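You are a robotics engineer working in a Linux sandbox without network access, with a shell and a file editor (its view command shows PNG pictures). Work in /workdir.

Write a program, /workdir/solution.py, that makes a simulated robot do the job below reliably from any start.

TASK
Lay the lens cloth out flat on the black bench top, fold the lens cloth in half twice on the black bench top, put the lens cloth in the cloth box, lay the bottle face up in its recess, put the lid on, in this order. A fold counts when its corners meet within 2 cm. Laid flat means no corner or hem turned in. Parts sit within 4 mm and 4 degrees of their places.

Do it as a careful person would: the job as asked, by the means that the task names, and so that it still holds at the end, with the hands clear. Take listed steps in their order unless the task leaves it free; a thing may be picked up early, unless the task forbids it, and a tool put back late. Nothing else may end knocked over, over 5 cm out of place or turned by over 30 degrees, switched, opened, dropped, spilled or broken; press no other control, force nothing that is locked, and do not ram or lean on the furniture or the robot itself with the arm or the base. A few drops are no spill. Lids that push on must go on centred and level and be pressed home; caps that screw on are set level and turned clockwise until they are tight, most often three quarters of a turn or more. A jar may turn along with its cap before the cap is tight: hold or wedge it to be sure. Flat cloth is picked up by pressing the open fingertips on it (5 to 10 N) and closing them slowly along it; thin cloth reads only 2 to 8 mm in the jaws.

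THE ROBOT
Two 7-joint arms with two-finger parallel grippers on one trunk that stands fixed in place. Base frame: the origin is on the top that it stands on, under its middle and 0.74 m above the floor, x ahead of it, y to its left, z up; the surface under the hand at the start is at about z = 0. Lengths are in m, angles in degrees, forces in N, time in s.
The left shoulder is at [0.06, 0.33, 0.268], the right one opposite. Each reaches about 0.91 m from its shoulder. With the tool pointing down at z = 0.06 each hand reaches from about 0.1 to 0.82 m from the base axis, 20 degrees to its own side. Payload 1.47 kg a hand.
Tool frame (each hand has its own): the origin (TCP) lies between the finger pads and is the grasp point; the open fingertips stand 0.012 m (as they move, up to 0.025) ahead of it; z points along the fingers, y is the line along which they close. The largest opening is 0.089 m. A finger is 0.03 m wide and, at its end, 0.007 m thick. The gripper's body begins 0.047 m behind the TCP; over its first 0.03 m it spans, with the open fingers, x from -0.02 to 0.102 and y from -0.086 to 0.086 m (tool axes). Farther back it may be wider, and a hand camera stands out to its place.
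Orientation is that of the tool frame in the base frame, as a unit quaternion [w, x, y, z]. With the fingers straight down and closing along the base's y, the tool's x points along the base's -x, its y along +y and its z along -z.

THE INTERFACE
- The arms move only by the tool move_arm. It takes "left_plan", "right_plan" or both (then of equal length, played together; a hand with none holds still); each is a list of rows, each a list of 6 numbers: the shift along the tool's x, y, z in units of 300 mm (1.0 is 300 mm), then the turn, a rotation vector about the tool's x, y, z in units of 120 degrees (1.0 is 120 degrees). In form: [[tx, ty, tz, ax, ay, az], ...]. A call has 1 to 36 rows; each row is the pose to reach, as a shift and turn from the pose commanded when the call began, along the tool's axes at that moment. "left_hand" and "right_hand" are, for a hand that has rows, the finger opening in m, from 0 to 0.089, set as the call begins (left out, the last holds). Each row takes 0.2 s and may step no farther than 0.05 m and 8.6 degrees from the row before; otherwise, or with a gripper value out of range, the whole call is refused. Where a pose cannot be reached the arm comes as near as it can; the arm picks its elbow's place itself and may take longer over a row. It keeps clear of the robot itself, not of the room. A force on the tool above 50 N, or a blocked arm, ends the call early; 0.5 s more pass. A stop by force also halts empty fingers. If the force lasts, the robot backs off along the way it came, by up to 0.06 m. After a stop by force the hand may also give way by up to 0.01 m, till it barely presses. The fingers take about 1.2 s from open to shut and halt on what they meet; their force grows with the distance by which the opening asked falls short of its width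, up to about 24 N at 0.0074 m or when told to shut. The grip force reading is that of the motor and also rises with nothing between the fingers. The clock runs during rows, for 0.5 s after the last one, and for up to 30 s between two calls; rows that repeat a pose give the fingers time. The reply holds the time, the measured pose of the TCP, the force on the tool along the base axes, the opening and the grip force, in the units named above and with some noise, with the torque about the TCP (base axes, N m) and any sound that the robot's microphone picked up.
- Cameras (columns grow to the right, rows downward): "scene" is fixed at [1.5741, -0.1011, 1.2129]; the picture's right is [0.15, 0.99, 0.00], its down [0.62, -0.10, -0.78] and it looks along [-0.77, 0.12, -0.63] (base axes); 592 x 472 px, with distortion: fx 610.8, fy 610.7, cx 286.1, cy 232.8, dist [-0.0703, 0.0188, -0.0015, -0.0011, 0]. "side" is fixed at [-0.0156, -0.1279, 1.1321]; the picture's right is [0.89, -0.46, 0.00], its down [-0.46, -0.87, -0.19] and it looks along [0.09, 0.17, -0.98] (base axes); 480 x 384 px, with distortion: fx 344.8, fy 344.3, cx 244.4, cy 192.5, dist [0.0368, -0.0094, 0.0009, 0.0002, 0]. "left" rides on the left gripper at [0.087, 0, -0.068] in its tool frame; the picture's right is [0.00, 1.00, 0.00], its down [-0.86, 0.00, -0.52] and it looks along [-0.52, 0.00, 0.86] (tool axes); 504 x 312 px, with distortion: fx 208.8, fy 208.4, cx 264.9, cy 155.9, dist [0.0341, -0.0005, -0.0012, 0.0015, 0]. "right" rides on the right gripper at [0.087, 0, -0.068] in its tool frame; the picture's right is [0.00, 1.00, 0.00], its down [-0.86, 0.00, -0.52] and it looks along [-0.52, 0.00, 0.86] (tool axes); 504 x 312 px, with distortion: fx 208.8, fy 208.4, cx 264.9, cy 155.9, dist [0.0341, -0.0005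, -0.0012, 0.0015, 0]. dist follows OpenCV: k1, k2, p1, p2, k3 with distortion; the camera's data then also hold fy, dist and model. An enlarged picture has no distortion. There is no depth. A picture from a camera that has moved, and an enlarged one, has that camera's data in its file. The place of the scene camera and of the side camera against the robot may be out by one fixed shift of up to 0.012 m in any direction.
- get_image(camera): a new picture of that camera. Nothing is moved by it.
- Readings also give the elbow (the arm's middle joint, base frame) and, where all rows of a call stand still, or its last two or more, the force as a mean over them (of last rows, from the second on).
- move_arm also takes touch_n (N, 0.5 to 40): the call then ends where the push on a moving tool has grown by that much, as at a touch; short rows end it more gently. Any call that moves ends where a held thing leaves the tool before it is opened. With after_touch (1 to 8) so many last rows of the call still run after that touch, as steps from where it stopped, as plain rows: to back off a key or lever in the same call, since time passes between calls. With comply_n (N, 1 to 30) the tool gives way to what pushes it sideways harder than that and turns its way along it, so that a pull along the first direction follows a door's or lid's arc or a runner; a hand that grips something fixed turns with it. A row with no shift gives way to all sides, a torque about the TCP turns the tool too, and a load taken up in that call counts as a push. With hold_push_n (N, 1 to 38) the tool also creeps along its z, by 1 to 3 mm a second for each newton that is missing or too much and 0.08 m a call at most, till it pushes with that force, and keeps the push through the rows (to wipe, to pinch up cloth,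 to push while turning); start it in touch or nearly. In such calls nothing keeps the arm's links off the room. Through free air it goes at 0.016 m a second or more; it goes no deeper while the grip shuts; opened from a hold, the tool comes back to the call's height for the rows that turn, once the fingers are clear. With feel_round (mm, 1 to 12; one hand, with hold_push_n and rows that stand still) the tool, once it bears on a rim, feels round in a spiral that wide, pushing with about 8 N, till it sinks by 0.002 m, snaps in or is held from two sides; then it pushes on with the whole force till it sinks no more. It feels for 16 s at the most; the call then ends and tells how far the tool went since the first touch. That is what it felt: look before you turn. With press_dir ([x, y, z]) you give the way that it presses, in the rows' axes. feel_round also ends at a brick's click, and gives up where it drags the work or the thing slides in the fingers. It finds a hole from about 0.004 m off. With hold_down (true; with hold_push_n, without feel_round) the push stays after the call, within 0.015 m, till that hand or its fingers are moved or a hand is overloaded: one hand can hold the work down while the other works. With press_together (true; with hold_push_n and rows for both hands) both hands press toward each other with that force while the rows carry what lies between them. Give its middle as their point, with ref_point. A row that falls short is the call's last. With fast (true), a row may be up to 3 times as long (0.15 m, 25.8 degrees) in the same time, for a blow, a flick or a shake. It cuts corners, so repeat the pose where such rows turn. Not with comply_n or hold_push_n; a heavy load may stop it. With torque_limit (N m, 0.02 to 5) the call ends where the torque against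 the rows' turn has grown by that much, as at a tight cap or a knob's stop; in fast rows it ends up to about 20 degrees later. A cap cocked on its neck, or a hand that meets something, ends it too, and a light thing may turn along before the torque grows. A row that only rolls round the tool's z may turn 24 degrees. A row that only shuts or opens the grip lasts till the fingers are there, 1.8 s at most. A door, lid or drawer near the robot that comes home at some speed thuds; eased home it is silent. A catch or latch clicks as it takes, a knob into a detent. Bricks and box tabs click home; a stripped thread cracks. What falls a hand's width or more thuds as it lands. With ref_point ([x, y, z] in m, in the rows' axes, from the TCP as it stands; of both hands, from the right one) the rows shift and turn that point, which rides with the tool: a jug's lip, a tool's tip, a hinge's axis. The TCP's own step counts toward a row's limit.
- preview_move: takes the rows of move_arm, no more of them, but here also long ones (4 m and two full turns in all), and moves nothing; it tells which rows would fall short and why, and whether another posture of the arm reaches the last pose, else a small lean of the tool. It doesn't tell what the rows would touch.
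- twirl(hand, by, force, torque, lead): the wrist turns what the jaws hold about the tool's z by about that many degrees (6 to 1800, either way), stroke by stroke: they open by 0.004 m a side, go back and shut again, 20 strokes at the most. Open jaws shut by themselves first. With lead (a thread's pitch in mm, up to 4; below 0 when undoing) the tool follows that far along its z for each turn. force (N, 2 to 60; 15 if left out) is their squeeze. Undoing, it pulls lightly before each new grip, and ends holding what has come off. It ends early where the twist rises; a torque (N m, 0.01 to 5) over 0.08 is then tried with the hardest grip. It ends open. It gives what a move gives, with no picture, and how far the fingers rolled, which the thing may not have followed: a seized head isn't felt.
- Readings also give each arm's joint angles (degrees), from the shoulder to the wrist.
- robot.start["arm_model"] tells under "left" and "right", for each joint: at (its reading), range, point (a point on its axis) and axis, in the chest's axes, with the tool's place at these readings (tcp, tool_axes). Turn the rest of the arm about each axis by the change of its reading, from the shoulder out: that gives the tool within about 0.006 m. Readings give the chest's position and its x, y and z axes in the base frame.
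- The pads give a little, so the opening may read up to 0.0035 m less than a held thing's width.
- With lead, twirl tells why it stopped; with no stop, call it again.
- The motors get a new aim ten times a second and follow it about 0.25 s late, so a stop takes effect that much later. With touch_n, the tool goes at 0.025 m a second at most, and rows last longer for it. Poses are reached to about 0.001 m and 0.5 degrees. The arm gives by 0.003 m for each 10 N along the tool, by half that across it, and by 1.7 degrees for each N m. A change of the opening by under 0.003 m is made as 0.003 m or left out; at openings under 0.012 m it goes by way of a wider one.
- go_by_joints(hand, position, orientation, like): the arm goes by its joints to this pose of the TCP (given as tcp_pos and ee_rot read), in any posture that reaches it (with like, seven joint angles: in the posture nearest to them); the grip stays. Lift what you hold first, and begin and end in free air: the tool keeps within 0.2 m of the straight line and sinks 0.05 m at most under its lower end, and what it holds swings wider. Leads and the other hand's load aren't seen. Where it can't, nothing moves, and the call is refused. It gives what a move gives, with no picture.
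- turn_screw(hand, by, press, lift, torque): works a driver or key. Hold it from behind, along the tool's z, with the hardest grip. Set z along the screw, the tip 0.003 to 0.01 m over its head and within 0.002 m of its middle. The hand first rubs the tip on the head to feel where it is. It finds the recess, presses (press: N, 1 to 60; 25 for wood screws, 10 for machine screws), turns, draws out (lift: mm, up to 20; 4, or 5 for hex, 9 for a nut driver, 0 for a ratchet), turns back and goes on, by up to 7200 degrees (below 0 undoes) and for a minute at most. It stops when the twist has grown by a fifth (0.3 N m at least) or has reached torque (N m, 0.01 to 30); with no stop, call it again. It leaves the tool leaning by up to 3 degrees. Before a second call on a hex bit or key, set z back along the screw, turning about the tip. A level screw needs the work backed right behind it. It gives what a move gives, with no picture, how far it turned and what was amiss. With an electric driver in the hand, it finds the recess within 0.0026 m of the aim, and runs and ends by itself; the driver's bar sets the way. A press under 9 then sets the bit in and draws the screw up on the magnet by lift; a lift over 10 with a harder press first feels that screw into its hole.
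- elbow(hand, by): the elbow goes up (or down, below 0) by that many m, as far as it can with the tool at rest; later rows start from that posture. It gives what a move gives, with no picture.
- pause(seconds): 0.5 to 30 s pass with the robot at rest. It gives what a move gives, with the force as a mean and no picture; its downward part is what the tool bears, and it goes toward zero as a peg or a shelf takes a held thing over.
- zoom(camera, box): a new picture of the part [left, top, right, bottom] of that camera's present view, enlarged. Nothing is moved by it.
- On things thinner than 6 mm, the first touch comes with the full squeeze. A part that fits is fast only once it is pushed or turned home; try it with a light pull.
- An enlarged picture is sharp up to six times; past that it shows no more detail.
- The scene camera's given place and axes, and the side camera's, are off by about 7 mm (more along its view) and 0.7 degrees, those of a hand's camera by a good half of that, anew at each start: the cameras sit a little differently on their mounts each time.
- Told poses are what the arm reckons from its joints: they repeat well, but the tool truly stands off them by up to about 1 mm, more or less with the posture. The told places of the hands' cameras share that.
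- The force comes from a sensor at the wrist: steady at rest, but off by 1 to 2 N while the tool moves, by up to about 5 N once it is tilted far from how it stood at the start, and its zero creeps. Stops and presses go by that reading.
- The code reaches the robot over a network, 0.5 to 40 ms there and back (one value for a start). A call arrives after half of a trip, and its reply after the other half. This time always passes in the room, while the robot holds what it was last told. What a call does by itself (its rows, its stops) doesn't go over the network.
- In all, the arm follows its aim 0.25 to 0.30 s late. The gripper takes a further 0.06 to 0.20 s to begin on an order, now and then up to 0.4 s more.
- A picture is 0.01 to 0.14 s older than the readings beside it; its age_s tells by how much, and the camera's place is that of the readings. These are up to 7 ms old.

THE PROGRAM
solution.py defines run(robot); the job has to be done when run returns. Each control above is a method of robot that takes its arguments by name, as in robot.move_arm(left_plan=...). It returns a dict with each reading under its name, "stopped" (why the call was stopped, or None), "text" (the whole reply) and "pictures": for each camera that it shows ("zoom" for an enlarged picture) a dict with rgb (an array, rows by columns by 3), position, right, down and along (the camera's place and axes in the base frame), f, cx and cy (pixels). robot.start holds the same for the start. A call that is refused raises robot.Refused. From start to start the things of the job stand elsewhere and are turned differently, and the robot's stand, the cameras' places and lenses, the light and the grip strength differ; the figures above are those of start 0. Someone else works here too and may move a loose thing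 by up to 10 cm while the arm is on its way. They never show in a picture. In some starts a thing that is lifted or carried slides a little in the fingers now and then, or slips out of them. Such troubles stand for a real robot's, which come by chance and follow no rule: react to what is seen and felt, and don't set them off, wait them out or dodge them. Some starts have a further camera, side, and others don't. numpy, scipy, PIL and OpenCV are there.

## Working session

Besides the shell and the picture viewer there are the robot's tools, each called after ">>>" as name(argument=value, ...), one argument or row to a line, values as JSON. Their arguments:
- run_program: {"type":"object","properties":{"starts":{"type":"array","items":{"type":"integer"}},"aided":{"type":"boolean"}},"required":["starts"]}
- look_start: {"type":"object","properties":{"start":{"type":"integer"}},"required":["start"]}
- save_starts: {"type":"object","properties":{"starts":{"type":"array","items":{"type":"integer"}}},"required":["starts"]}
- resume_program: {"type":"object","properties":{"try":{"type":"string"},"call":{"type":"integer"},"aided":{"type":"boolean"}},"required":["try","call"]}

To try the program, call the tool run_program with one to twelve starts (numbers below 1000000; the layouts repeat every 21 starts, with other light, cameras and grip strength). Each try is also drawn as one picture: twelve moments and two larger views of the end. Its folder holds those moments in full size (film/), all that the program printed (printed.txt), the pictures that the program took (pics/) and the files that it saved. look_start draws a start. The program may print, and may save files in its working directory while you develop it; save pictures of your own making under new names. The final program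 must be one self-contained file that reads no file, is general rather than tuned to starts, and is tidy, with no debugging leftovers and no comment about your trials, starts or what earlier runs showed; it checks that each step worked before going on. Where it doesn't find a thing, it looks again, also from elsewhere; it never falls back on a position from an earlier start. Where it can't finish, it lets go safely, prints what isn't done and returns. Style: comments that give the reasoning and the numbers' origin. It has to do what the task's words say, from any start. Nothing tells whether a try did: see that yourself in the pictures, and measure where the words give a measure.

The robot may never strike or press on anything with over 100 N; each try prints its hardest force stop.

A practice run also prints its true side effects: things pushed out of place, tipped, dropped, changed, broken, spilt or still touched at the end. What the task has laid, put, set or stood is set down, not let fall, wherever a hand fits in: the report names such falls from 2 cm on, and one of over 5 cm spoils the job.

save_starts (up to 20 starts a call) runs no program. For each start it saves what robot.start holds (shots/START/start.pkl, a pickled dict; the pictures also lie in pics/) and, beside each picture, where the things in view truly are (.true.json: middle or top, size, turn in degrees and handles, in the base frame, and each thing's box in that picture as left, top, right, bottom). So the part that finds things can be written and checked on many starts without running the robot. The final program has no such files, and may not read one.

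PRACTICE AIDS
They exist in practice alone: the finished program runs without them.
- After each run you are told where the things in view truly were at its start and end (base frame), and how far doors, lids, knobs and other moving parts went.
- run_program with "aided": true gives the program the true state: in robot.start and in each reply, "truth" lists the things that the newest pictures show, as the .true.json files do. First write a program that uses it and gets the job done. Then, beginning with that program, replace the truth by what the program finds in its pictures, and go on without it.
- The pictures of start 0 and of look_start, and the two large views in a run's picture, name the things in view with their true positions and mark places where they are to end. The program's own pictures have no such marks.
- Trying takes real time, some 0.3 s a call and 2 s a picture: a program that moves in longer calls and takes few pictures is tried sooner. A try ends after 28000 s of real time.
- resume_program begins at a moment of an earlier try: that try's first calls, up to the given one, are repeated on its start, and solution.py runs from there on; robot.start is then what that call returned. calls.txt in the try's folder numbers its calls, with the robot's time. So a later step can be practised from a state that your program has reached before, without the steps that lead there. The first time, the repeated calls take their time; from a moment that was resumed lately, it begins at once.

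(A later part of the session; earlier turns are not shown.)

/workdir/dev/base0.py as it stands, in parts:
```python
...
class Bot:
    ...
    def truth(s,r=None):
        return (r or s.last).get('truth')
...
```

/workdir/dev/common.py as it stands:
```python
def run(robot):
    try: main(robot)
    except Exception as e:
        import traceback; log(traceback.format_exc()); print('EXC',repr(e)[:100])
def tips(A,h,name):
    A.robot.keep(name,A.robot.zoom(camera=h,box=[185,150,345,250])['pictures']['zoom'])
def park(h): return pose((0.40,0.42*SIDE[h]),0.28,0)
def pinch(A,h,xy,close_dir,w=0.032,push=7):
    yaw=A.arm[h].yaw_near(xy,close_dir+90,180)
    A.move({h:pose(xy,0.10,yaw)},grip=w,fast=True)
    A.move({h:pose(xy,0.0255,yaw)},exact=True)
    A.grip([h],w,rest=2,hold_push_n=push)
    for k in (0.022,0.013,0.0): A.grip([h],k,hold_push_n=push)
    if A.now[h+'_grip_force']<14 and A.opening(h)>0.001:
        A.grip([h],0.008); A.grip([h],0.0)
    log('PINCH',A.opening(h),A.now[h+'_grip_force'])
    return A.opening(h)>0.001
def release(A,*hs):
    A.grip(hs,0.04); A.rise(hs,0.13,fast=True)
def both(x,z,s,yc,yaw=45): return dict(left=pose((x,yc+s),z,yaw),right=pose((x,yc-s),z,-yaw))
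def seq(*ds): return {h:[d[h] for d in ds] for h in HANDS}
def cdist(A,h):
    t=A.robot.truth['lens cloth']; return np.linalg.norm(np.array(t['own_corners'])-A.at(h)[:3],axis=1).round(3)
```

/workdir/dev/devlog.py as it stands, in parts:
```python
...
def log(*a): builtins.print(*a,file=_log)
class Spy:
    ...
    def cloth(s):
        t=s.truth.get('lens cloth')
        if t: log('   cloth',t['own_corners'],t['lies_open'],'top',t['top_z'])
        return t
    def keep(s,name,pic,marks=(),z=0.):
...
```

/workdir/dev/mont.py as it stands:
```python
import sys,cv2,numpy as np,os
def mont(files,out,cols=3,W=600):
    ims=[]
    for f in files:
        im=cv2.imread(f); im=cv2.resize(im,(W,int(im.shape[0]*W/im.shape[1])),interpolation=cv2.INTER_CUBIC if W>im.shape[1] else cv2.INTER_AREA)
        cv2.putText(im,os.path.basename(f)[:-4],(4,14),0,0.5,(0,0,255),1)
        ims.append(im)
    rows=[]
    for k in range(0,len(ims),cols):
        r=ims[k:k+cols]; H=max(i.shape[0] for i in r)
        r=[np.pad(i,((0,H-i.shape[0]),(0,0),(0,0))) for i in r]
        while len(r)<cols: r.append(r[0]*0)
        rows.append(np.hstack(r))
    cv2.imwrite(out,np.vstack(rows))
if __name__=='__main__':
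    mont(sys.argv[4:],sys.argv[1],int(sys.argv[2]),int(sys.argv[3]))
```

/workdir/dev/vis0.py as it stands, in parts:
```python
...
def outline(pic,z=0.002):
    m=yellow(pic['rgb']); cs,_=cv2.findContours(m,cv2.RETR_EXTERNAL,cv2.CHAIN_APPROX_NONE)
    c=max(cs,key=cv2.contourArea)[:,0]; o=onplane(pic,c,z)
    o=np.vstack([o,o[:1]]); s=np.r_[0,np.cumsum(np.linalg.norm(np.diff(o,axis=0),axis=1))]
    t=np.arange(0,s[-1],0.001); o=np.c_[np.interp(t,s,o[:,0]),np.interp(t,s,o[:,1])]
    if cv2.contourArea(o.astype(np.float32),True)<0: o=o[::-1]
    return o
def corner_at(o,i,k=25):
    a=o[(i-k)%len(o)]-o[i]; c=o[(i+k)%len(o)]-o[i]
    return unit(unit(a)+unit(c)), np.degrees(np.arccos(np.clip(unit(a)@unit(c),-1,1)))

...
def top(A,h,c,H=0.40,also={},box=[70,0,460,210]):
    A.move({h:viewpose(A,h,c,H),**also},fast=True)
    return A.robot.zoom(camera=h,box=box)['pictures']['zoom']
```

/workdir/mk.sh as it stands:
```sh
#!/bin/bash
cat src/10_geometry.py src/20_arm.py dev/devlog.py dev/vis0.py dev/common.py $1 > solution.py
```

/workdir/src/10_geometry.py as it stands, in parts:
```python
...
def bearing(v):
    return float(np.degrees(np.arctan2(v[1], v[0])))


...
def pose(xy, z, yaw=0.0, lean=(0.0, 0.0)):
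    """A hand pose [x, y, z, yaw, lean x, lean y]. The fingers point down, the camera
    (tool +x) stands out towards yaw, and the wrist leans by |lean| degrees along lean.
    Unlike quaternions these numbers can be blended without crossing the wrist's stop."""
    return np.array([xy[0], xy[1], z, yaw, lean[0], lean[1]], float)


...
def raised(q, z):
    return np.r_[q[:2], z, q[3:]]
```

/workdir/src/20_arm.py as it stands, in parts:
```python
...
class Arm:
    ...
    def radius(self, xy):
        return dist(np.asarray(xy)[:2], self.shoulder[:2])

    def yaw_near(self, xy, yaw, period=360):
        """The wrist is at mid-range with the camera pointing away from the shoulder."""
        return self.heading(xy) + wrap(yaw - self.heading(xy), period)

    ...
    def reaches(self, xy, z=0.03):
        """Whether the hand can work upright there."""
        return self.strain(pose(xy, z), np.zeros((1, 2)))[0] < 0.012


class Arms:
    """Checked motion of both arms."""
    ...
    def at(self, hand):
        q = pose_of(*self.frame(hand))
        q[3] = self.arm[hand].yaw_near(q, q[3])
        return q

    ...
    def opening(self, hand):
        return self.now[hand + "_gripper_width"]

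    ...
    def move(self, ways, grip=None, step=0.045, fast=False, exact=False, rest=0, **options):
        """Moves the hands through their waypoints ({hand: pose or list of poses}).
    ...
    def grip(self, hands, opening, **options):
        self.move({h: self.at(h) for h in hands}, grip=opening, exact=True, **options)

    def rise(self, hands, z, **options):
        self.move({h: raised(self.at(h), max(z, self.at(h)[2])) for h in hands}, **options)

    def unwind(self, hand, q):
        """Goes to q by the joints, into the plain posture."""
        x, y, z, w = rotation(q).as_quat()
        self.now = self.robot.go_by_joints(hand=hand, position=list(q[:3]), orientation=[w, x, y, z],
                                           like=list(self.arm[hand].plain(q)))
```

```bash
cd /workdir && for s in 19 2 14 1 8 5; do echo "== $s"; grep -B12 PINCH runs/013_start$s/log.txt | awk '/^\[#/{n=$1; t=$2; next} /right \[/{gsub(/[\[\],]/," "); printf "(%s z%s F%s w%s g%s) ", t,$4,$11,$13,$14} /PINCH/{print n, $0}'; done; python3 dev/mont.py tmp/m.png 4 480 runs/013_start{19,2,14,1,8}/s*kite.png
```

```text
== 19
(13s z0.028 F6.9 w0.0318 g1.0) (14s z0.028 F6.8 w0.0199 g1.6) (15s z0.028 F6.7 w0.0129 g1.6) (21s z0.028 F6.9 w0.0035 g3.0) (23s z0.029 F1.1 w0.0077 g0.1) (24s z0.029 F0.5 w0.0021 g18.2) [#12 PINCH 0.0021 18.2
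(49s z0.099 F0.4 w0.0318 g0.1) (50s z0.028 F3.3 w0.0318 g0.2) (51s z0.028 F8.3 w0.0325 g1.1) (52s z0.028 F6.8 w0.0203 g1.1) (54s z0.028 F6.6 w0.0133 g2.1) (59s z0.027 F7.1 w0.0 g1.8) [#34 PINCH 0.0 1.8
(78s z0.028 F8.2 w0.0318 g0.5) (79s z0.028 F8.1 w0.0227 g1.4) (80s z0.028 F7.0 w0.0136 g1.7) (86s z0.027 F8.5 w0.0024 g9.8) (88s z0.029 F1.1 w0.0073 g0.0) (89s z0.029 F1.0 w0.0024 g22.9) [#52 PINCH 0.0024 22.9
== 2
(14s z0.03 F7.9 w0.0304 g1.0) (15s z0.032 F8.2 w0.0208 g0.2) (16s z0.032 F6.3 w0.0087 g1.8) (21s z0.03 F7.0 w0.0025 g12.8) (23s z0.031 F1.6 w0.0087 g0.1) (28s z0.031 F2.0 w0.0025 g13.0) [#14 PINCH 0.0025 13.0
(53s z0.027 F7.3 w0.0325 g0.7) (54s z0.028 F8.6 w0.0195 g2.5) (56s z0.028 F6.1 w0.0115 g0.2) (61s z0.028 F7.0 w0.0031 g7.1) (64s z0.028 F2.6 w0.0071 g0.0) (65s z0.028 F2.6 w0.0019 g21.5) [#38 PINCH 0.0019 21.5
(84s z0.027 F6.8 w0.0319 g0.1) (85s z0.027 F6.3 w0.0205 g0.5) (86s z0.027 F5.7 w0.0105 g0.3) (91s z0.027 F8.9 w0.0012 g1.1) (94s z0.027 F2.5 w0.0084 g0.0) (99s z0.027 F1.8 w0.0 g2.7) [#56 PINCH 0.0 2.7
== 14
(11s z0.101 F-0.2 w0.0325 g0.1) (12s z0.029 F9.8 w0.0333 g1.2) (14s z0.029 F7.7 w0.0328 g0.5) (15s z0.03 F7.9 w0.0203 g0.8) (16s z0.03 F6.5 w0.012 g3.9) (17s z0.029 F7.0 w0.0031 g20.9) [#10 PINCH 0.0031 20.9
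(41s z0.1 F-0.2 w0.032 g0.2) (42s z0.026 F1.4 w0.032 g0.0) (43s z0.026 F6.3 w0.032 g0.2) (44s z0.026 F6.8 w0.0224 g1.4) (45s z0.026 F7.2 w0.0133 g1.7) (47s z0.026 F6.4 w0.0 g17.1) [#32 PINCH 0.0 17.1
(66s z0.1 F0.3 w0.032 g0.0) (67s z0.026 F2.9 w0.032 g0.2) (68s z0.026 F7.7 w0.0325 g0.8) (69s z0.027 F6.6 w0.0203 g1.0) (70s z0.027 F6.4 w0.0109 g1.5) (72s z0.026 F7.6 w0.0 g16.7) [#48 PINCH 0.0 16.7
== 1
(16s z0.031 F8.1 w0.0324 g1.1) (17s z0.032 F7.1 w0.0216 g1.3) (18s z0.032 F7.1 w0.0127 g3.2) (23s z0.031 F6.9 w0.0056 g4.4) (25s z0.033 F1.3 w0.0084 g0.1) (26s z0.032 F2.5 w0.0032 g18.2) [#14 PINCH 0.0032 18.2
(46s z0.1 F-0.2 w0.0319 g0.1) (47s z0.026 F1.7 w0.0319 g0.0) (48s z0.026 F7.5 w0.0319 g0.6) (49s z0.027 F6.5 w0.0199 g1.0) (51s z0.027 F8.4 w0.012 g0.0) (56s z0.026 F6.8 w0.0 g2.0) [#32 PINCH 0.0 2.0
(79s z0.026 F6.5 w0.0319 g1.1) (80s z0.027 F6.8 w0.0199 g0.6) (81s z0.026 F8.4 w0.01 g0.1) (86s z0.026 F6.9 w0.0024 g7.1) (89s z0.027 F2.5 w0.0089 g0.0) (95s z0.026 F2.5 w0.0019 g13.2) [#50 PINCH 0.0019 13.2
== 8
(13s z0.031 F8.6 w0.0328 g1.7) (15s z0.033 F8.3 w0.0224 g0.4) (16s z0.033 F6.5 w0.0112 g2.0) (22s z0.032 F7.6 w0.0028 g5.6) (24s z0.033 F1.5 w0.0068 g0.1) (25s z0.032 F1.9 w0.002 g22.3) [#12 PINCH 0.002 22.3
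(48s z0.1 F-0.1 w0.032 g0.0) (49s z0.027 F3.0 w0.032 g0.3) (50s z0.027 F5.7 w0.032 g0.2) (52s z0.027 F7.6 w0.02 g1.0) (53s z0.027 F6.9 w0.0124 g1.2) (58s z0.027 F7.3 w0.0008 g1.5) [#31 PINCH 0.0008 1.5
(79s z0.1 F-0.2 w0.0324 g0.0) (80s z0.027 F3.3 w0.0324 g0.3) (81s z0.027 F6.8 w0.0324 g0.3) (82s z0.027 F6.9 w0.0204 g0.2) (84s z0.027 F6.6 w0.0128 g1.3) (86s z0.027 F6.9 w0.002 g27.9) [#47 PINCH 0.002 27.9
== 5
(11s z0.1 F0.2 w0.0316 g0.0) (12s z0.026 F2.2 w0.0316 g0.1) (13s z0.026 F8.0 w0.0321 g0.9) (14s z0.027 F7.4 w0.0224 g0.4) (15s z0.027 F5.3 w0.0136 g0.3) (16s z0.026 F5.2 w0.0 g18.0) [#10 PINCH 0.0 18.0
(41s z0.028 F8.3 w0.0323 g0.5) (43s z0.028 F7.7 w0.0211 g1.1) (44s z0.028 F7.5 w0.0108 g1.5) (49s z0.028 F7.2 w0.0032 g4.1) (52s z0.028 F2.6 w0.0084 g0.0) (54s z0.028 F3.1 w0.0028 g22.1) [#34 PINCH 0.0028 22.1
(73s z0.1 F-0.3 w0.0316 g0.2) (74s z0.028 F3.8 w0.0321 g0.2) (75s z0.028 F6.9 w0.0321 g0.7) (76s z0.028 F7.0 w0.0228 g2.0) (77s z0.029 F6.9 w0.014 g1.9) (83s z0.028 F6.8 w0.0008 g1.2) [#50 PINCH 0.0008 1.2
```

View /workdir/tmp/m.png

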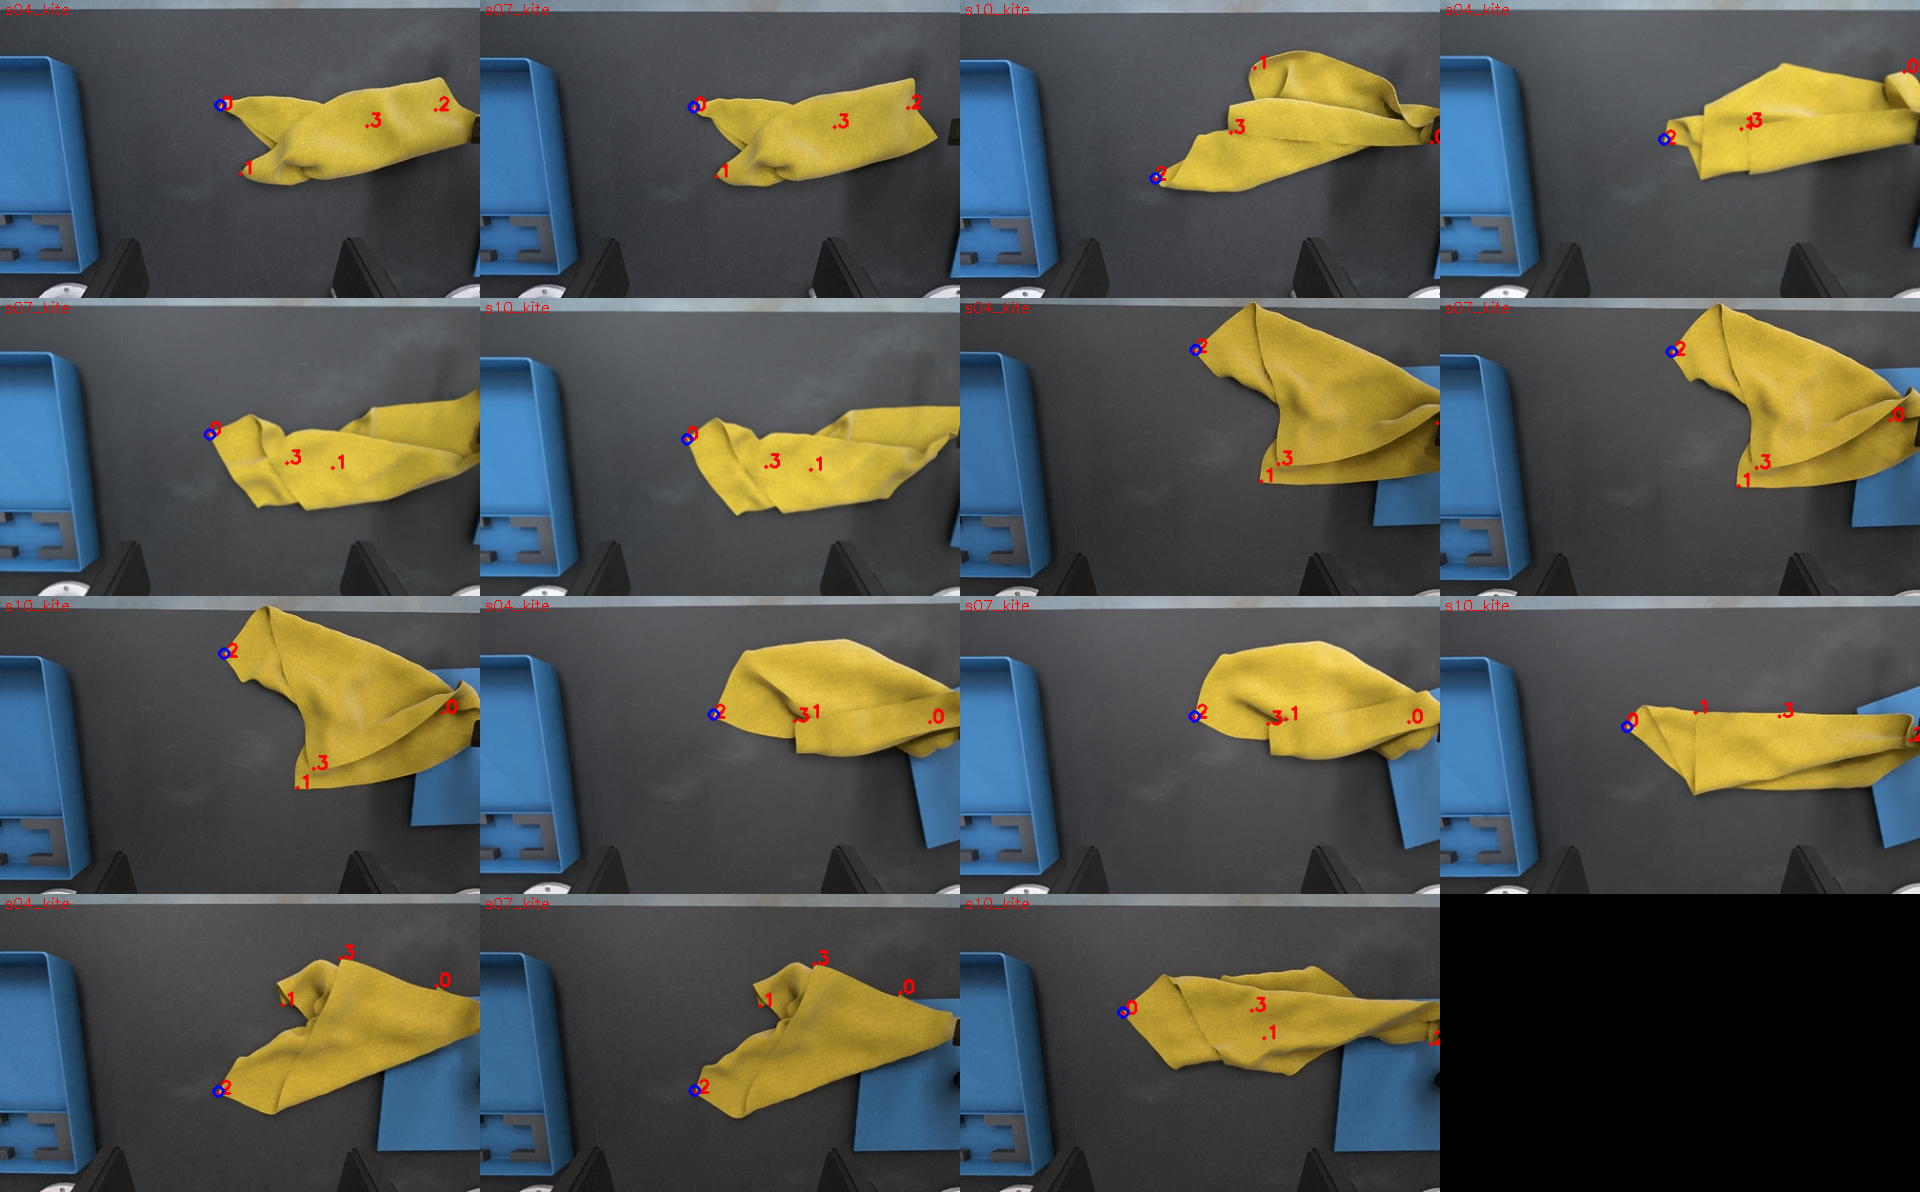

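```bash
cd /workdir && cat > dev/exp2.py <<'EOF'
def pinch2(A,h,xy,close_dir,w,push,steps,name=None):
    yaw=A.arm[h].yaw_near(xy,close_dir+90,180)
    A.move({h:pose(xy,0.07,yaw)},grip=w,fast=True)
    A.move({h:pose(xy,0.0255-(w-0.04)*0.1,yaw)},exact=True)
    A.grip([h],w,rest=2,hold_push_n=push)
    if name: tips(A,h,name+'a')
    if steps:
        for k in np.arange(w-0.012,0.011,-0.012): A.grip([h],k,hold_push_n=push)
        if name: tips(A,h,name+'b')
    A.grip([h],0.0,hold_push_n=push)
    log('PINCH',A.opening(h),A.now[h+'_grip_force'])
    return A.opening(h)>0.001
def main(robot):
    r=Spy(robot); A=Arms(r)
    t=r.cloth(); m=np.array(t['centre'][:2]); yb=r.truth['cloth box']['centre'][1]-0.35
    rng=np.random.default_rng(int(abs(m[0]*1e3+m[1]*1e6)))
    A.unwind('right',pose((0.40,-0.25),0.3,15))
    A.unwind('left',park('left'))
    yc=min(0,yb); h='right'; g='left'
    for k in range(3):
        pic=top(A,'right',m,0.32); o=outline(pic); c=o.mean(0)
        sc=[np.linalg.norm(o[i]-c)-0.001*corner_at(o,i,15)[1]-(0 if A.arm['right'].reaches(o[i]) and A.arm['left'].radius(o[i])>0.23 and o[i,0]>0.15 else 1) for i in range(len(o))]
        i=int(np.argmax(sc)); u,a=corner_at(o,i); T=o[i]
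        if pinch2(A,h,T+0.02*u,bearing(u),0.06,7,False): break
        release(A,h)
    hang=pose((0.36,yc+0.20),0.44,0)
    A.move({h:[raised(A.at(h),0.1),hang,pose((0.36,yc+0.0),0.30,0),pose((0.36,yc-0.15),0.16,0),pose((0.36,yc-0.24),0.08,0)]})
    release(A,h)
    P=[(0.05,0.025,0,7),(0.05,0.04,0,7),(0.07,0.05,0,7),(0.07,0.025,0,7),(0.04,0.012,0,7),(0.05,0.035,90,7),(0.032,0.028,0,14),(0.05,0.04,0,14)]
    for n in rng.permutation(len(P)):
        w,bite,ang,push=P[n]; steps=int(rng.integers(2))
        pic=top(A,h,(0.35,yc+0.08),0.30); o=outline(pic)
        C=np.array(r.cloth()['own_corners']); ci=int(np.argmax(C[:,1])); i=int(np.argmin(np.linalg.norm(o-C[ci,:2],axis=1))); T=o[i]; u,a=corner_at(o,i,35)
        r.keep('t%d'%n,pic,[T])
        try:
            pinch2(A,h,T+bite*u,bearing(u)+ang,w,push,steps,'t%d'%n)
            w0,f0=A.opening(h),A.now[h+'_grip_force']; q=A.at(h)
            A.move({h:raised(q,0.06)},exact=True); w1=A.opening(h); tips(A,h,'t%dc'%n); z=r.cloth()['own_corners'][ci][2]
            log('TRIAL',n,P[n],steps,'ang %.0f z0 %.3f | w %.4f f %.0f w1 %.4f z %.3f'%(a,C[ci,2],w0,f0,w1,z))
            A.move({h:q},exact=True)
            A.grip([h],w,hold_push_n=3)
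        except Trouble as e:
            log('TRIAL',n,P[n],steps,'ang %.0f z0 %.3f | w %.4f f %.0f LOST'%(a,C[ci,2],w0,f0)); A.grip([h],w)
        A.rise([h],0.1,fast=True)
EOF
./mk.sh dev/exp2.py
```

```text
(no output)
```

>>> run_program(
  starts=[19,2,5,14,1,8],
  aided=true,
)

```text
start 19: the program ran to its end; ended at 135 s after 116 calls; force stops 0; side effects: none; picture: runs/014_start19/film.png
truly, at the start (base frame, m): lens cloth middle [0.311, 0.031, 0.017], its own corners [[0.355, -0.031, 0.001], [0.276, 0.034, 0.003], [0.219, 0.134, 0.001], [0.371, 0.099, 0.001]], 22% lying open; black bench top top [0.165, 0.03, 0.0], turned 90.0 degrees; cloth box top [0.343, 0.38, 0.004], turned 90.0 degrees; cleaner bottle middle [0.076, -0.133, 0.014], turned -148.0 degrees; box lid middle [0.282, -0.42, 0.019], turned 90.0 degrees; cloth box middle [0.305, 0.38, 0.025], turned 90.0 degrees
truly, at the end (base frame, m): lens cloth middle [0.348, -0.042, 0.008], its own corners [[0.38, 0.082, 0.001], [0.284, 0.086, 0.001], [0.268, -0.203, 0.001], [0.465, -0.096, 0.001]], 44% lying open; black bench top top [0.165, 0.03, 0.0], turned 90.0 degrees; cloth box top [0.343, 0.38, 0.004], turned 90.0 degrees; cleaner bottle middle [0.076, -0.133, 0.014], turned -148.0 degrees; box lid middle [0.282, -0.42, 0.019], turned 90.0 degrees; cloth box middle [0.305, 0.38, 0.025], turned 90.0 degrees

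start 2: the program ran to its end; ended at 157 s after 118 calls; force stops 0; side effects: none; picture: runs/014_start2/film.png
truly, at the start (base frame, m): lens cloth middle [0.244, 0.02, 0.02], its own corners [[0.269, -0.047, 0.001], [0.246, 0.034, 0.001], [0.214, 0.162, 0.001], [0.307, 0.046, 0.001]], 20% lying open; black bench top top [0.165, 0.03, 0.0], turned 90.0 degrees; cloth box top [0.343, 0.38, 0.004], turned 90.0 degrees; cleaner bottle middle [0.023, -0.206, 0.014], turned -93.0 degrees; box lid middle [0.331, -0.409, 0.019], turned 87.0 degrees; cloth box middle [0.305, 0.38, 0.025], turned 90.0 degrees
truly, at the end (base frame, m): lens cloth middle [0.417, -0.021, 0.009], its own corners [[0.437, -0.152, 0.001], [0.378, 0.02, 0.001], [0.451, 0.139, 0.005], [0.398, 0.049, 0.015]], 39% lying open; black bench top top [0.165, 0.03, 0.0], turned 90.0 degrees; cloth box top [0.343, 0.38, 0.004], turned 90.0 degrees; cleaner bottle middle [0.023, -0.206, 0.014], turned -93.0 degrees; box lid middle [0.331, -0.409, 0.019], turned 87.0 degrees; cloth box middle [0.305, 0.38, 0.025], turned 90.0 degrees

start 5: the program ran to its end; ended at 144 s after 119 calls; force stops 0; side effects: none; picture: runs/014_start5/film.png
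truly, at the start (base frame, m): lens cloth middle [0.212, 0.088, 0.022], its own corners [[0.271, 0.034, 0.001], [0.192, 0.08, 0.001], [0.086, 0.146, 0.001], [0.159, 0.085, 0.005]], 20% lying open; black bench top top [0.165, 0.03, 0.0], turned 90.0 degrees; cloth box top [0.343, 0.38, 0.004], turned 90.0 degrees; cleaner bottle middle [0.127, -0.17, 0.014], turned -157.0 degrees; box lid middle [0.344, -0.381, 0.019], turned -168.0 degrees; cloth box middle [0.305, 0.38, 0.025], turned 90.0 degrees
truly, at the end (base frame, m): lens cloth middle [0.349, 0.008, 0.009], its own corners [[0.369, -0.089, 0.001], [0.292, 0.127, 0.001], [0.337, 0.153, 0.001], [0.331, 0.036, 0.016]], 39% lying open; black bench top top [0.165, 0.03, 0.0], turned 90.0 degrees; cloth box top [0.343, 0.38, 0.004], turned 90.0 degrees; cleaner bottle middle [0.127, -0.17, 0.014], turned -157.0 degrees; box lid middle [0.344, -0.381, 0.019], turned -168.0 degrees; cloth box middle [0.305, 0.38, 0.025], turned 90.0 degrees

start 14: the program ran to its end; ended at 128 s after 113 calls; force stops 0; side effects: none; picture: runs/014_start14/film.png
truly, at the start (base frame, m): lens cloth middle [0.254, 0.035, 0.023], its own corners [[0.308, -0.017, 0.001], [0.246, 0.016, 0.001], [0.186, 0.137, 0.002], [0.216, 0.011, 0.029]], 19% lying open; black bench top top [0.165, 0.03, 0.0], turned 90.0 degrees; cloth box top [0.343, 0.38, 0.004], turned 90.0 degrees; cleaner bottle middle [0.072, -0.174, 0.014], turned -77.0 degrees; box lid middle [0.343, -0.341, 0.019], turned -178.0 degrees; cloth box middle [0.305, 0.38, 0.025], turned 90.0 degrees
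truly, at the end (base frame, m): lens cloth middle [0.413, -0.024, 0.009], its own corners [[0.404, -0.186, 0.001], [0.332, 0.074, 0.004], [0.464, 0.138, 0.001], [0.316, 0.028, 0.001]], 42% lying open; black bench top top [0.165, 0.03, 0.0], turned 90.0 degrees; cloth box top [0.343, 0.38, 0.004], turned 90.0 degrees; cleaner bottle middle [0.072, -0.174, 0.014], turned -77.0 degrees; box lid middle [0.343, -0.341, 0.019], turned -178.0 degrees; cloth box middle [0.305, 0.38, 0.025], turned 90.0 degrees

start 1: the program ran to its end; ended at 142 s after 119 calls; force stops 0; side effects: none; picture: runs/014_start1/film.png
truly, at the start (base frame, m): lens cloth middle [0.234, -0.017, 0.021], its own corners [[0.276, -0.08, 0.001], [0.208, -0.026, 0.001], [0.163, 0.104, 0.001], [0.221, -0.018, 0.063]], 18% lying open; black bench top top [0.165, 0.03, 0.0], turned 90.0 degrees; cloth box top [0.343, 0.38, 0.004], turned 90.0 degrees; cleaner bottle middle [0.036, -0.148, 0.014], turned -133.0 degrees; box lid middle [0.333, -0.354, 0.019], turned -161.0 degrees; cloth box middle [0.305, 0.38, 0.025], turned 90.0 degrees
truly, at the end (base frame, m): lens cloth middle [0.381, -0.036, 0.011], its own corners [[0.401, -0.151, 0.001], [0.4, -0.007, 0.001], [0.35, 0.121, 0.001], [0.366, 0.034, 0.023]], 28% lying open; black bench top top [0.165, 0.03, 0.0], turned 90.0 degrees; cloth box top [0.343, 0.38, 0.004], turned 90.0 degrees; cleaner bottle middle [0.036, -0.148, 0.014], turned -133.0 degrees; box lid middle [0.333, -0.354, 0.019], turned -161.0 degrees; cloth box middle [0.305, 0.38, 0.025], turned 90.0 degrees

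start 8: the program ran to its end; ended at 143 s after 120 calls; force stops 0; side effects: none; picture: runs/014_start8/film.png
truly, at the start (base frame, m): lens cloth middle [0.247, 0.066, 0.02], its own corners [[0.284, 0.001, 0.001], [0.22, 0.058, 0.001], [0.178, 0.186, 0.001], [0.187, 0.1, 0.001]], 18% lying open; black bench top top [0.165, 0.03, 0.0], turned 90.0 degrees; cloth box top [0.343, 0.38, 0.004], turned 90.0 degrees; cleaner bottle middle [0.031, -0.193, 0.014], turned 150.0 degrees; box lid middle [0.296, -0.289, 0.019], turned 1.0 degrees; cloth box middle [0.305, 0.38, 0.025], turned 90.0 degrees
truly, at the end (base frame, m): lens cloth middle [0.31, -0.047, 0.012], its own corners [[0.372, -0.182, 0.012], [0.373, 0.012, 0.001], [0.223, 0.088, 0.001], [0.357, 0.015, 0.009]], 32% lying open; black bench top top [0.165, 0.03, 0.0], turned 90.0 degrees; cloth box top [0.343, 0.38, 0.004], turned 90.0 degrees; cleaner bottle middle [0.031, -0.193, 0.014], turned 150.0 degrees; box lid middle [0.296, -0.289, 0.019], turned 1.0 degrees; cloth box middle [0.305, 0.38, 0.025], turned 90.0 degrees
```

```bash
cd /workdir; grep TRIAL runs/014*/log.txt | sed 's/runs.014_start//; s/.log.txt:TRIAL//' | sort -k2,2n -k7,7n
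```

```text
19 0 (0.05, 0.025, 0, 7) 0 ang 139 z0 0.016 | w 0.0049 f 4 w1 0.0032 z 0.048
2 0 (0.05, 0.025, 0, 7) 0 ang 104 z0 0.006 | w 0.0028 f 8 w1 0.0028 z 0.029
5 0 (0.05, 0.025, 0, 7) 0 ang 128 z0 0.002 | w 0.0069 f 8 w1 0.0064 z 0.021
1 0 (0.05, 0.025, 0, 7) 1 ang 96 z0 0.002 | w 0.0036 f 10 w1 0.0036 z 0.050
14 0 (0.05, 0.025, 0, 7) 1 ang 97 z0 0.001 | w 0.0052 f 2 w1 0.0021 z 0.024
8 0 (0.05, 0.025, 0, 7) 1 ang 102 z0 0.001 | w 0.0024 f 4 w1 0.0020 z 0.035
1 1 (0.05, 0.04, 0, 7) 0 ang 93 z0 0.004 | w 0.0072 f 18 w1 0.0067 z 0.025
14 1 (0.05, 0.04, 0, 7) 0 ang 111 z0 0.001 | w 0.0021 f 21 LOST
19 1 (0.05, 0.04, 0, 7) 0 ang 170 z0 0.001 | w 0.0105 f 29 w1 0.0046 z 0.020
5 1 (0.05, 0.04, 0, 7) 0 ang 61 z0 0.003 | w 0.0043 f 14 w1 0.0041 z 0.015
2 1 (0.05, 0.04, 0, 7) 1 ang 146 z0 0.001 | w 0.0028 f 3 w1 0.0019 z 0.001
8 1 (0.05, 0.04, 0, 7) 1 ang 86 z0 0.004 | w 0.0028 f 28 w1 0.0028 z 0.019
1 2 (0.07, 0.05, 0, 7) 0 ang 113 z0 0.001 | w 0.0053 f 7 w1 0.0043 z 0.007
2 2 (0.07, 0.05, 0, 7) 0 ang 114 z0 0.018 | w 0.0025 f 13 w1 0.0025 z 0.031
5 2 (0.07, 0.05, 0, 7) 0 ang 77 z0 0.001 | w 0.0127 f 20 w1 0.0127 z 0.012
8 2 (0.07, 0.05, 0, 7) 0 ang 69 z0 0.001 | w 0.0044 f 4 w1 0.0040 z 0.021
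14 2 (0.07, 0.05, 0, 7) 1 ang 106 z0 0.001 | w 0.0000 f 17 LOST
19 2 (0.07, 0.05, 0, 7) 1 ang 98 z0 0.004 | w 0.0046 f 9 w1 0.0038 z 0.025
1 3 (0.07, 0.025, 0, 7) 0 ang 98 z0 0.003 | w 0.0053 f 6 w1 0.0043 z 0.030
19 3 (0.07, 0.025, 0, 7) 0 ang 95 z0 0.009 | w 0.0035 f 28 w1 0.0028 z 0.050
2 3 (0.07, 0.025, 0, 7) 0 ang 101 z0 0.001 | w 0.0112 f 26 w1 0.0112 z 0.031
8 3 (0.07, 0.025, 0, 7) 0 ang 97 z0 0.001 | w 0.0048 f 17 w1 0.0032 z 0.023
14 3 (0.07, 0.025, 0, 7) 1 ang 112 z0 0.001 | w 0.0021 f 21 LOST
5 3 (0.07, 0.025, 0, 7) 1 ang 48 z0 0.002 | w 0.0092 f 21 w1 0.0024 z 0.029
1 4 (0.04, 0.012, 0, 7) 0 ang 95 z0 0.001 | w 0.0000 f 20 w1 0.0000 z 0.001
19 4 (0.04, 0.012, 0, 7) 0 ang 149 z0 0.006 | w 0.0021 f 28 w1 0.0021 z 0.037
14 4 (0.04, 0.012, 0, 7) 1 ang 115 z0 0.001 | w 0.0021 f 21 w1 0.0021 z 0.031
2 4 (0.04, 0.012, 0, 7) 1 ang 73 z0 0.006 | w 0.0025 f 7 w1 0.0025 z 0.031
5 4 (0.04, 0.012, 0, 7) 1 ang 108 z0 0.002 | w 0.0084 f 22 w1 0.0069 z 0.033
8 4 (0.04, 0.012, 0, 7) 1 ang 85 z0 0.001 | w 0.0012 f 28 w1 0.0012 z 0.014
14 5 (0.05, 0.035, 90, 7) 0 ang 151 z0 0.001 | w 0.0083 f 19 w1 0.0081 z 0.041
8 5 (0.05, 0.035, 90, 7) 0 ang 95 z0 0.001 | w 0.0028 f 13 w1 0.0028 z 0.041
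1 5 (0.05, 0.035, 90, 7) 1 ang 102 z0 0.001 | w 0.0032 f 27 w1 0.0029 z 0.001
19 5 (0.05, 0.035, 90, 7) 1 ang 102 z0 0.001 | w 0.0028 f 8 w1 0.0024 z 0.016
2 5 (0.05, 0.035, 90, 7) 1 ang 84 z0 0.001 | w 0.0037 f 4 w1 0.0031 z 0.044
5 5 (0.05, 0.035, 90, 7) 1 ang 67 z0 0.009 | w 0.0036 f 7 w1 0.0036 z 0.037
14 6 (0.032, 0.028, 0, 14) 0 ang 105 z0 0.001 | w 0.0000 f 17 LOST
19 6 (0.032, 0.028, 0, 14) 0 ang 178 z0 0.001 | w 0.0000 f 23 w1 0.0000 z 0.001
2 6 (0.032, 0.028, 0, 14) 0 ang 95 z0 0.009 | w 0.0003 f 4 LOST
5 6 (0.032, 0.028, 0, 14) 0 ang 83 z0 0.001 | w 0.0028 f 4 w1 0.0024 z 0.028
8 6 (0.032, 0.028, 0, 14) 0 ang 57 z0 0.005 | w 0.0000 f 23 LOST
1 6 (0.032, 0.028, 0, 14) 1 ang 84 z0 0.011 | w 0.0032 f 12 w1 0.0029 z 0.044
1 7 (0.05, 0.04, 0, 14) 0 ang 93 z0 0.006 | w 0.0036 f 28 w1 0.0032 z 0.026
19 7 (0.05, 0.04, 0, 14) 0 ang 178 z0 0.001 | w 0.0049 f 17 w1 0.0035 z 0.006
2 7 (0.05, 0.04, 0, 14) 0 ang 87 z0 0.001 | w 0.0031 f 9 w1 0.0031 z 0.015
5 7 (0.05, 0.04, 0, 14) 0 ang 104 z0 0.001 | w 0.0071 f 14 w1 0.0064 z 0.007
14 7 (0.05, 0.04, 0, 14) 1 ang 110 z0 0.001 | w 0.0021 f 19 w1 0.0021 z 0.020
8 7 (0.05, 0.04, 0, 14) 1 ang 83 z0 0.002 | w 0.0028 f 28 w1 0.0024 z 0.032
```

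```bash
cd /workdir && ls runs/014_start14/s*_t*[abc].png | wc -l; python3 dev/mont.py tmp/m.png 7 280 $(ls runs/014_start14/s*_t*.png); grep -B1 -A8 -m1 "_hand': 0.0}" runs/014_start14/log.txt | cut -c1-150; grep -h "!!" runs/014_start14/log.txt | cut -c1-200
```

```text
16
     right [ 0.295 -0.047  0.026 17.606 -0.235 -0.732] F [-0.5, 0.8, 6.9] w 0.0611 2.4 j [11, 7, 36, 150, -10, 23, 39]
[#8 14s real 19] move_arm {'right_plan': 1, 'hold_push_n': 7, 'right_hand': 0.0}
     right [ 0.297 -0.047  0.03  17.492 -0.514 -0.427] F [0.2, 0.9, 5.9] w 0.0023 20.9 j [11, 6, 36, 150, -9, 24, 39]
PINCH 0.0023 20.9
[#9 20s real 43] move_arm {'right_plan': 28}
     right [ 0.357 -0.242  0.08   0.229  0.228  0.344] F [0.3, 0.0, 0.0] w 0.0023 20.9 j [-1, -15, 19, 159, 8, 35, 10]
[#10 21s real 47] move_arm {'right_plan': 1, 'right_hand': 0.04}
     right [ 0.357 -0.242  0.079  0.115  0.229  0.344] F [0.3, 0.0, 0.3] w 0.0395 0.1 j [-1, -15, 19, 159, 8, 35, 10]
[#11 22s real 48] move_arm {'right_plan': 1, 'fast': True}
     right [ 0.358 -0.241  0.13   0.115 -0.     0.344] F [0.6, -0.5, 0.2] w 0.0393 0.0 j [0, -23, 17, 156, 9, 46, 9]
   !! ['stopped in row 1 (right hand): the held thing left the tool; the commanded pose is now the measured one']
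   !! ['stopped in row 1 (right hand): the held thing left the tool; the commanded pose is now the measured one']
   !! ['stopped in row 1 (right hand): the held thing left the tool; the commanded pose is now the measured one']
   !! ['stopped in row 1 (right hand): the held thing left the tool; the commanded pose is now the measured one']
```

View /workdir/tmp/m.png

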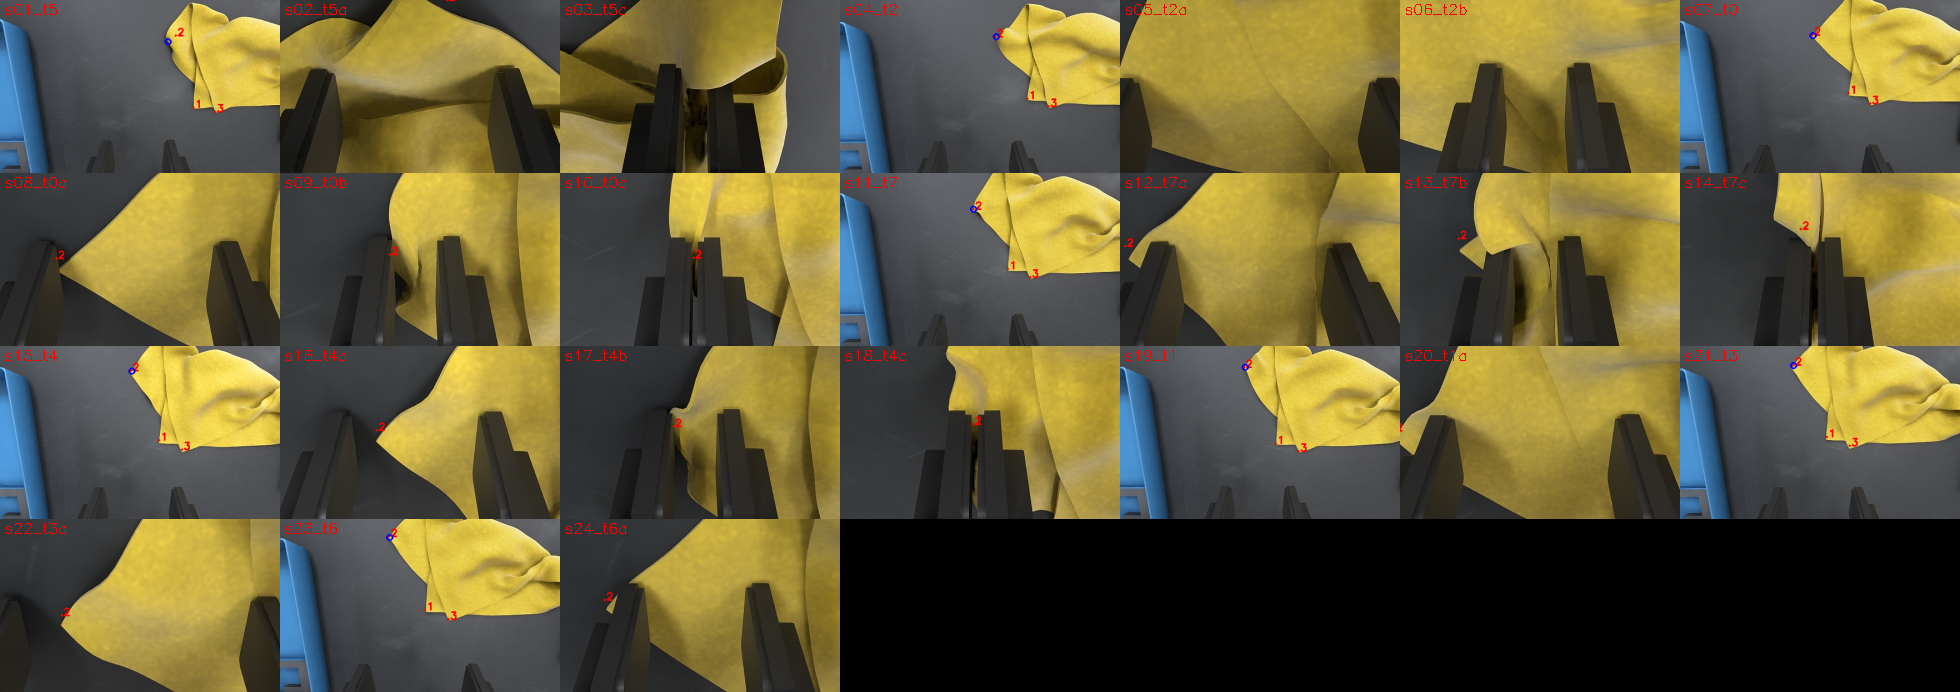

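```bash
cd /workdir && grep -B5 -A2 "!! " runs/014_start14/log.txt | grep -v "cloth \[" | cut -c1-150 | head -50; python3 dev/mont.py tmp/m.png 7 280 $(ls runs/014_start1/s*_t*.png)
```

```text
[#35 47s real 108] move_arm {'right_plan': 1, 'hold_push_n': 7, 'right_hand': 0.0}
     right [  0.419   0.001   0.028 -15.174   0.068  -0.356] F [-0.5, -1.9, 6.5] w 0.0 17.3 j [-5, 33, 49, 122, -39, 41, 85]
PINCH 0.0 17.3
[#36 48s real 110] move_arm {'right_plan': 1}
     right [  0.419   0.002   0.057 -15.061   0.182  -0.371] F [0.0, -0.1, -0.1] w 0.0 16.7 j [-8, 30, 53, 122, -34, 43, 82]
   !! ['stopped in row 1 (right hand): the held thing left the tool; the commanded pose is now the measured one']
TRIAL 2 (0.07, 0.05, 0, 7) 1 ang 106 z0 0.001 | w 0.0000 f 17 LOST
[#37 51s real 112] move_arm {'right_plan': 1, 'right_hand': 0.07}
--
[#91 106s real 225] zoom {'camera': 'right', 'box': [185, 150, 345, 250]}
   keep s20_t1a
[#92 107s real 229] move_arm {'right_plan': 1, 'hold_push_n': 7, 'right_hand': 0.0}
     right [  0.45    0.066   0.028 -13.44   -0.214   0.141] F [0.6, -0.3, 0.9] w 0.0 16.5 j [6, 42, 44, 105, -40, 48, 84]
   !! ['stopped in row 1 (right hand): the held thing left the tool; the commanded pose is now the measured one']
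TRIAL 1 (0.05, 0.04, 0, 7) 0 ang 111 z0 0.001 | w 0.0021 f 21 LOST
[#93 110s real 234] move_arm {'right_plan': 1, 'right_hand': 0.05}
--
[#100 115s real 242] zoom {'camera': 'right', 'box': [185, 150, 345, 250]}
   keep s22_t3a
[#101 117s real 245] move_arm {'right_plan': 1, 'hold_push_n': 7, 'right_hand': np.float64(0.05800000000000001)}
     right [  0.454   0.104   0.023 -11.478  -0.661   0.297] F [0.2, -0.6, 1.2] w 0.0577 0.8 j [12, 47, 42, 97, -40, 51, 84]
   !! ['stopped in row 1 (right hand): the held thing left the tool; the commanded pose is now the measured one']
TRIAL 3 (0.07, 0.025, 0, 7) 1 ang 112 z0 0.001 | w 0.0021 f 21 LOST
[#102 118s real 247] move_arm {'right_plan': 1, 'right_hand': 0.07}
--
[#110 125s real 259] move_arm {'right_plan': 1, 'hold_push_n': 14, 'right_hand': 0.0}
     right [ 0.459  0.106  0.025 -5.731 -0.492 -0.664] F [0.8, 1.6, 11.1] w 0.0 17.3 j [11, 48, 43, 96, -41, 51, 77]
PINCH 0.0 17.3
[#111 126s real 261] move_arm {'right_plan': 1}
     right [ 0.457  0.103  0.052 -5.731 -0.12  -0.109] F [-0.2, -0.2, -0.1] w 0.0 17.4 j [10, 45, 45, 96, -38, 54, 76]
   !! ['stopped in row 1 (right hand): the held thing left the tool; the commanded pose is now the measured one']
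TRIAL 6 (0.032, 0.028, 0, 14) 0 ang 105 z0 0.001 | w 0.0000 f 17 LOST
[#112 127s real 262] move_arm {'right_plan': 1, 'right_hand': 0.032}
```

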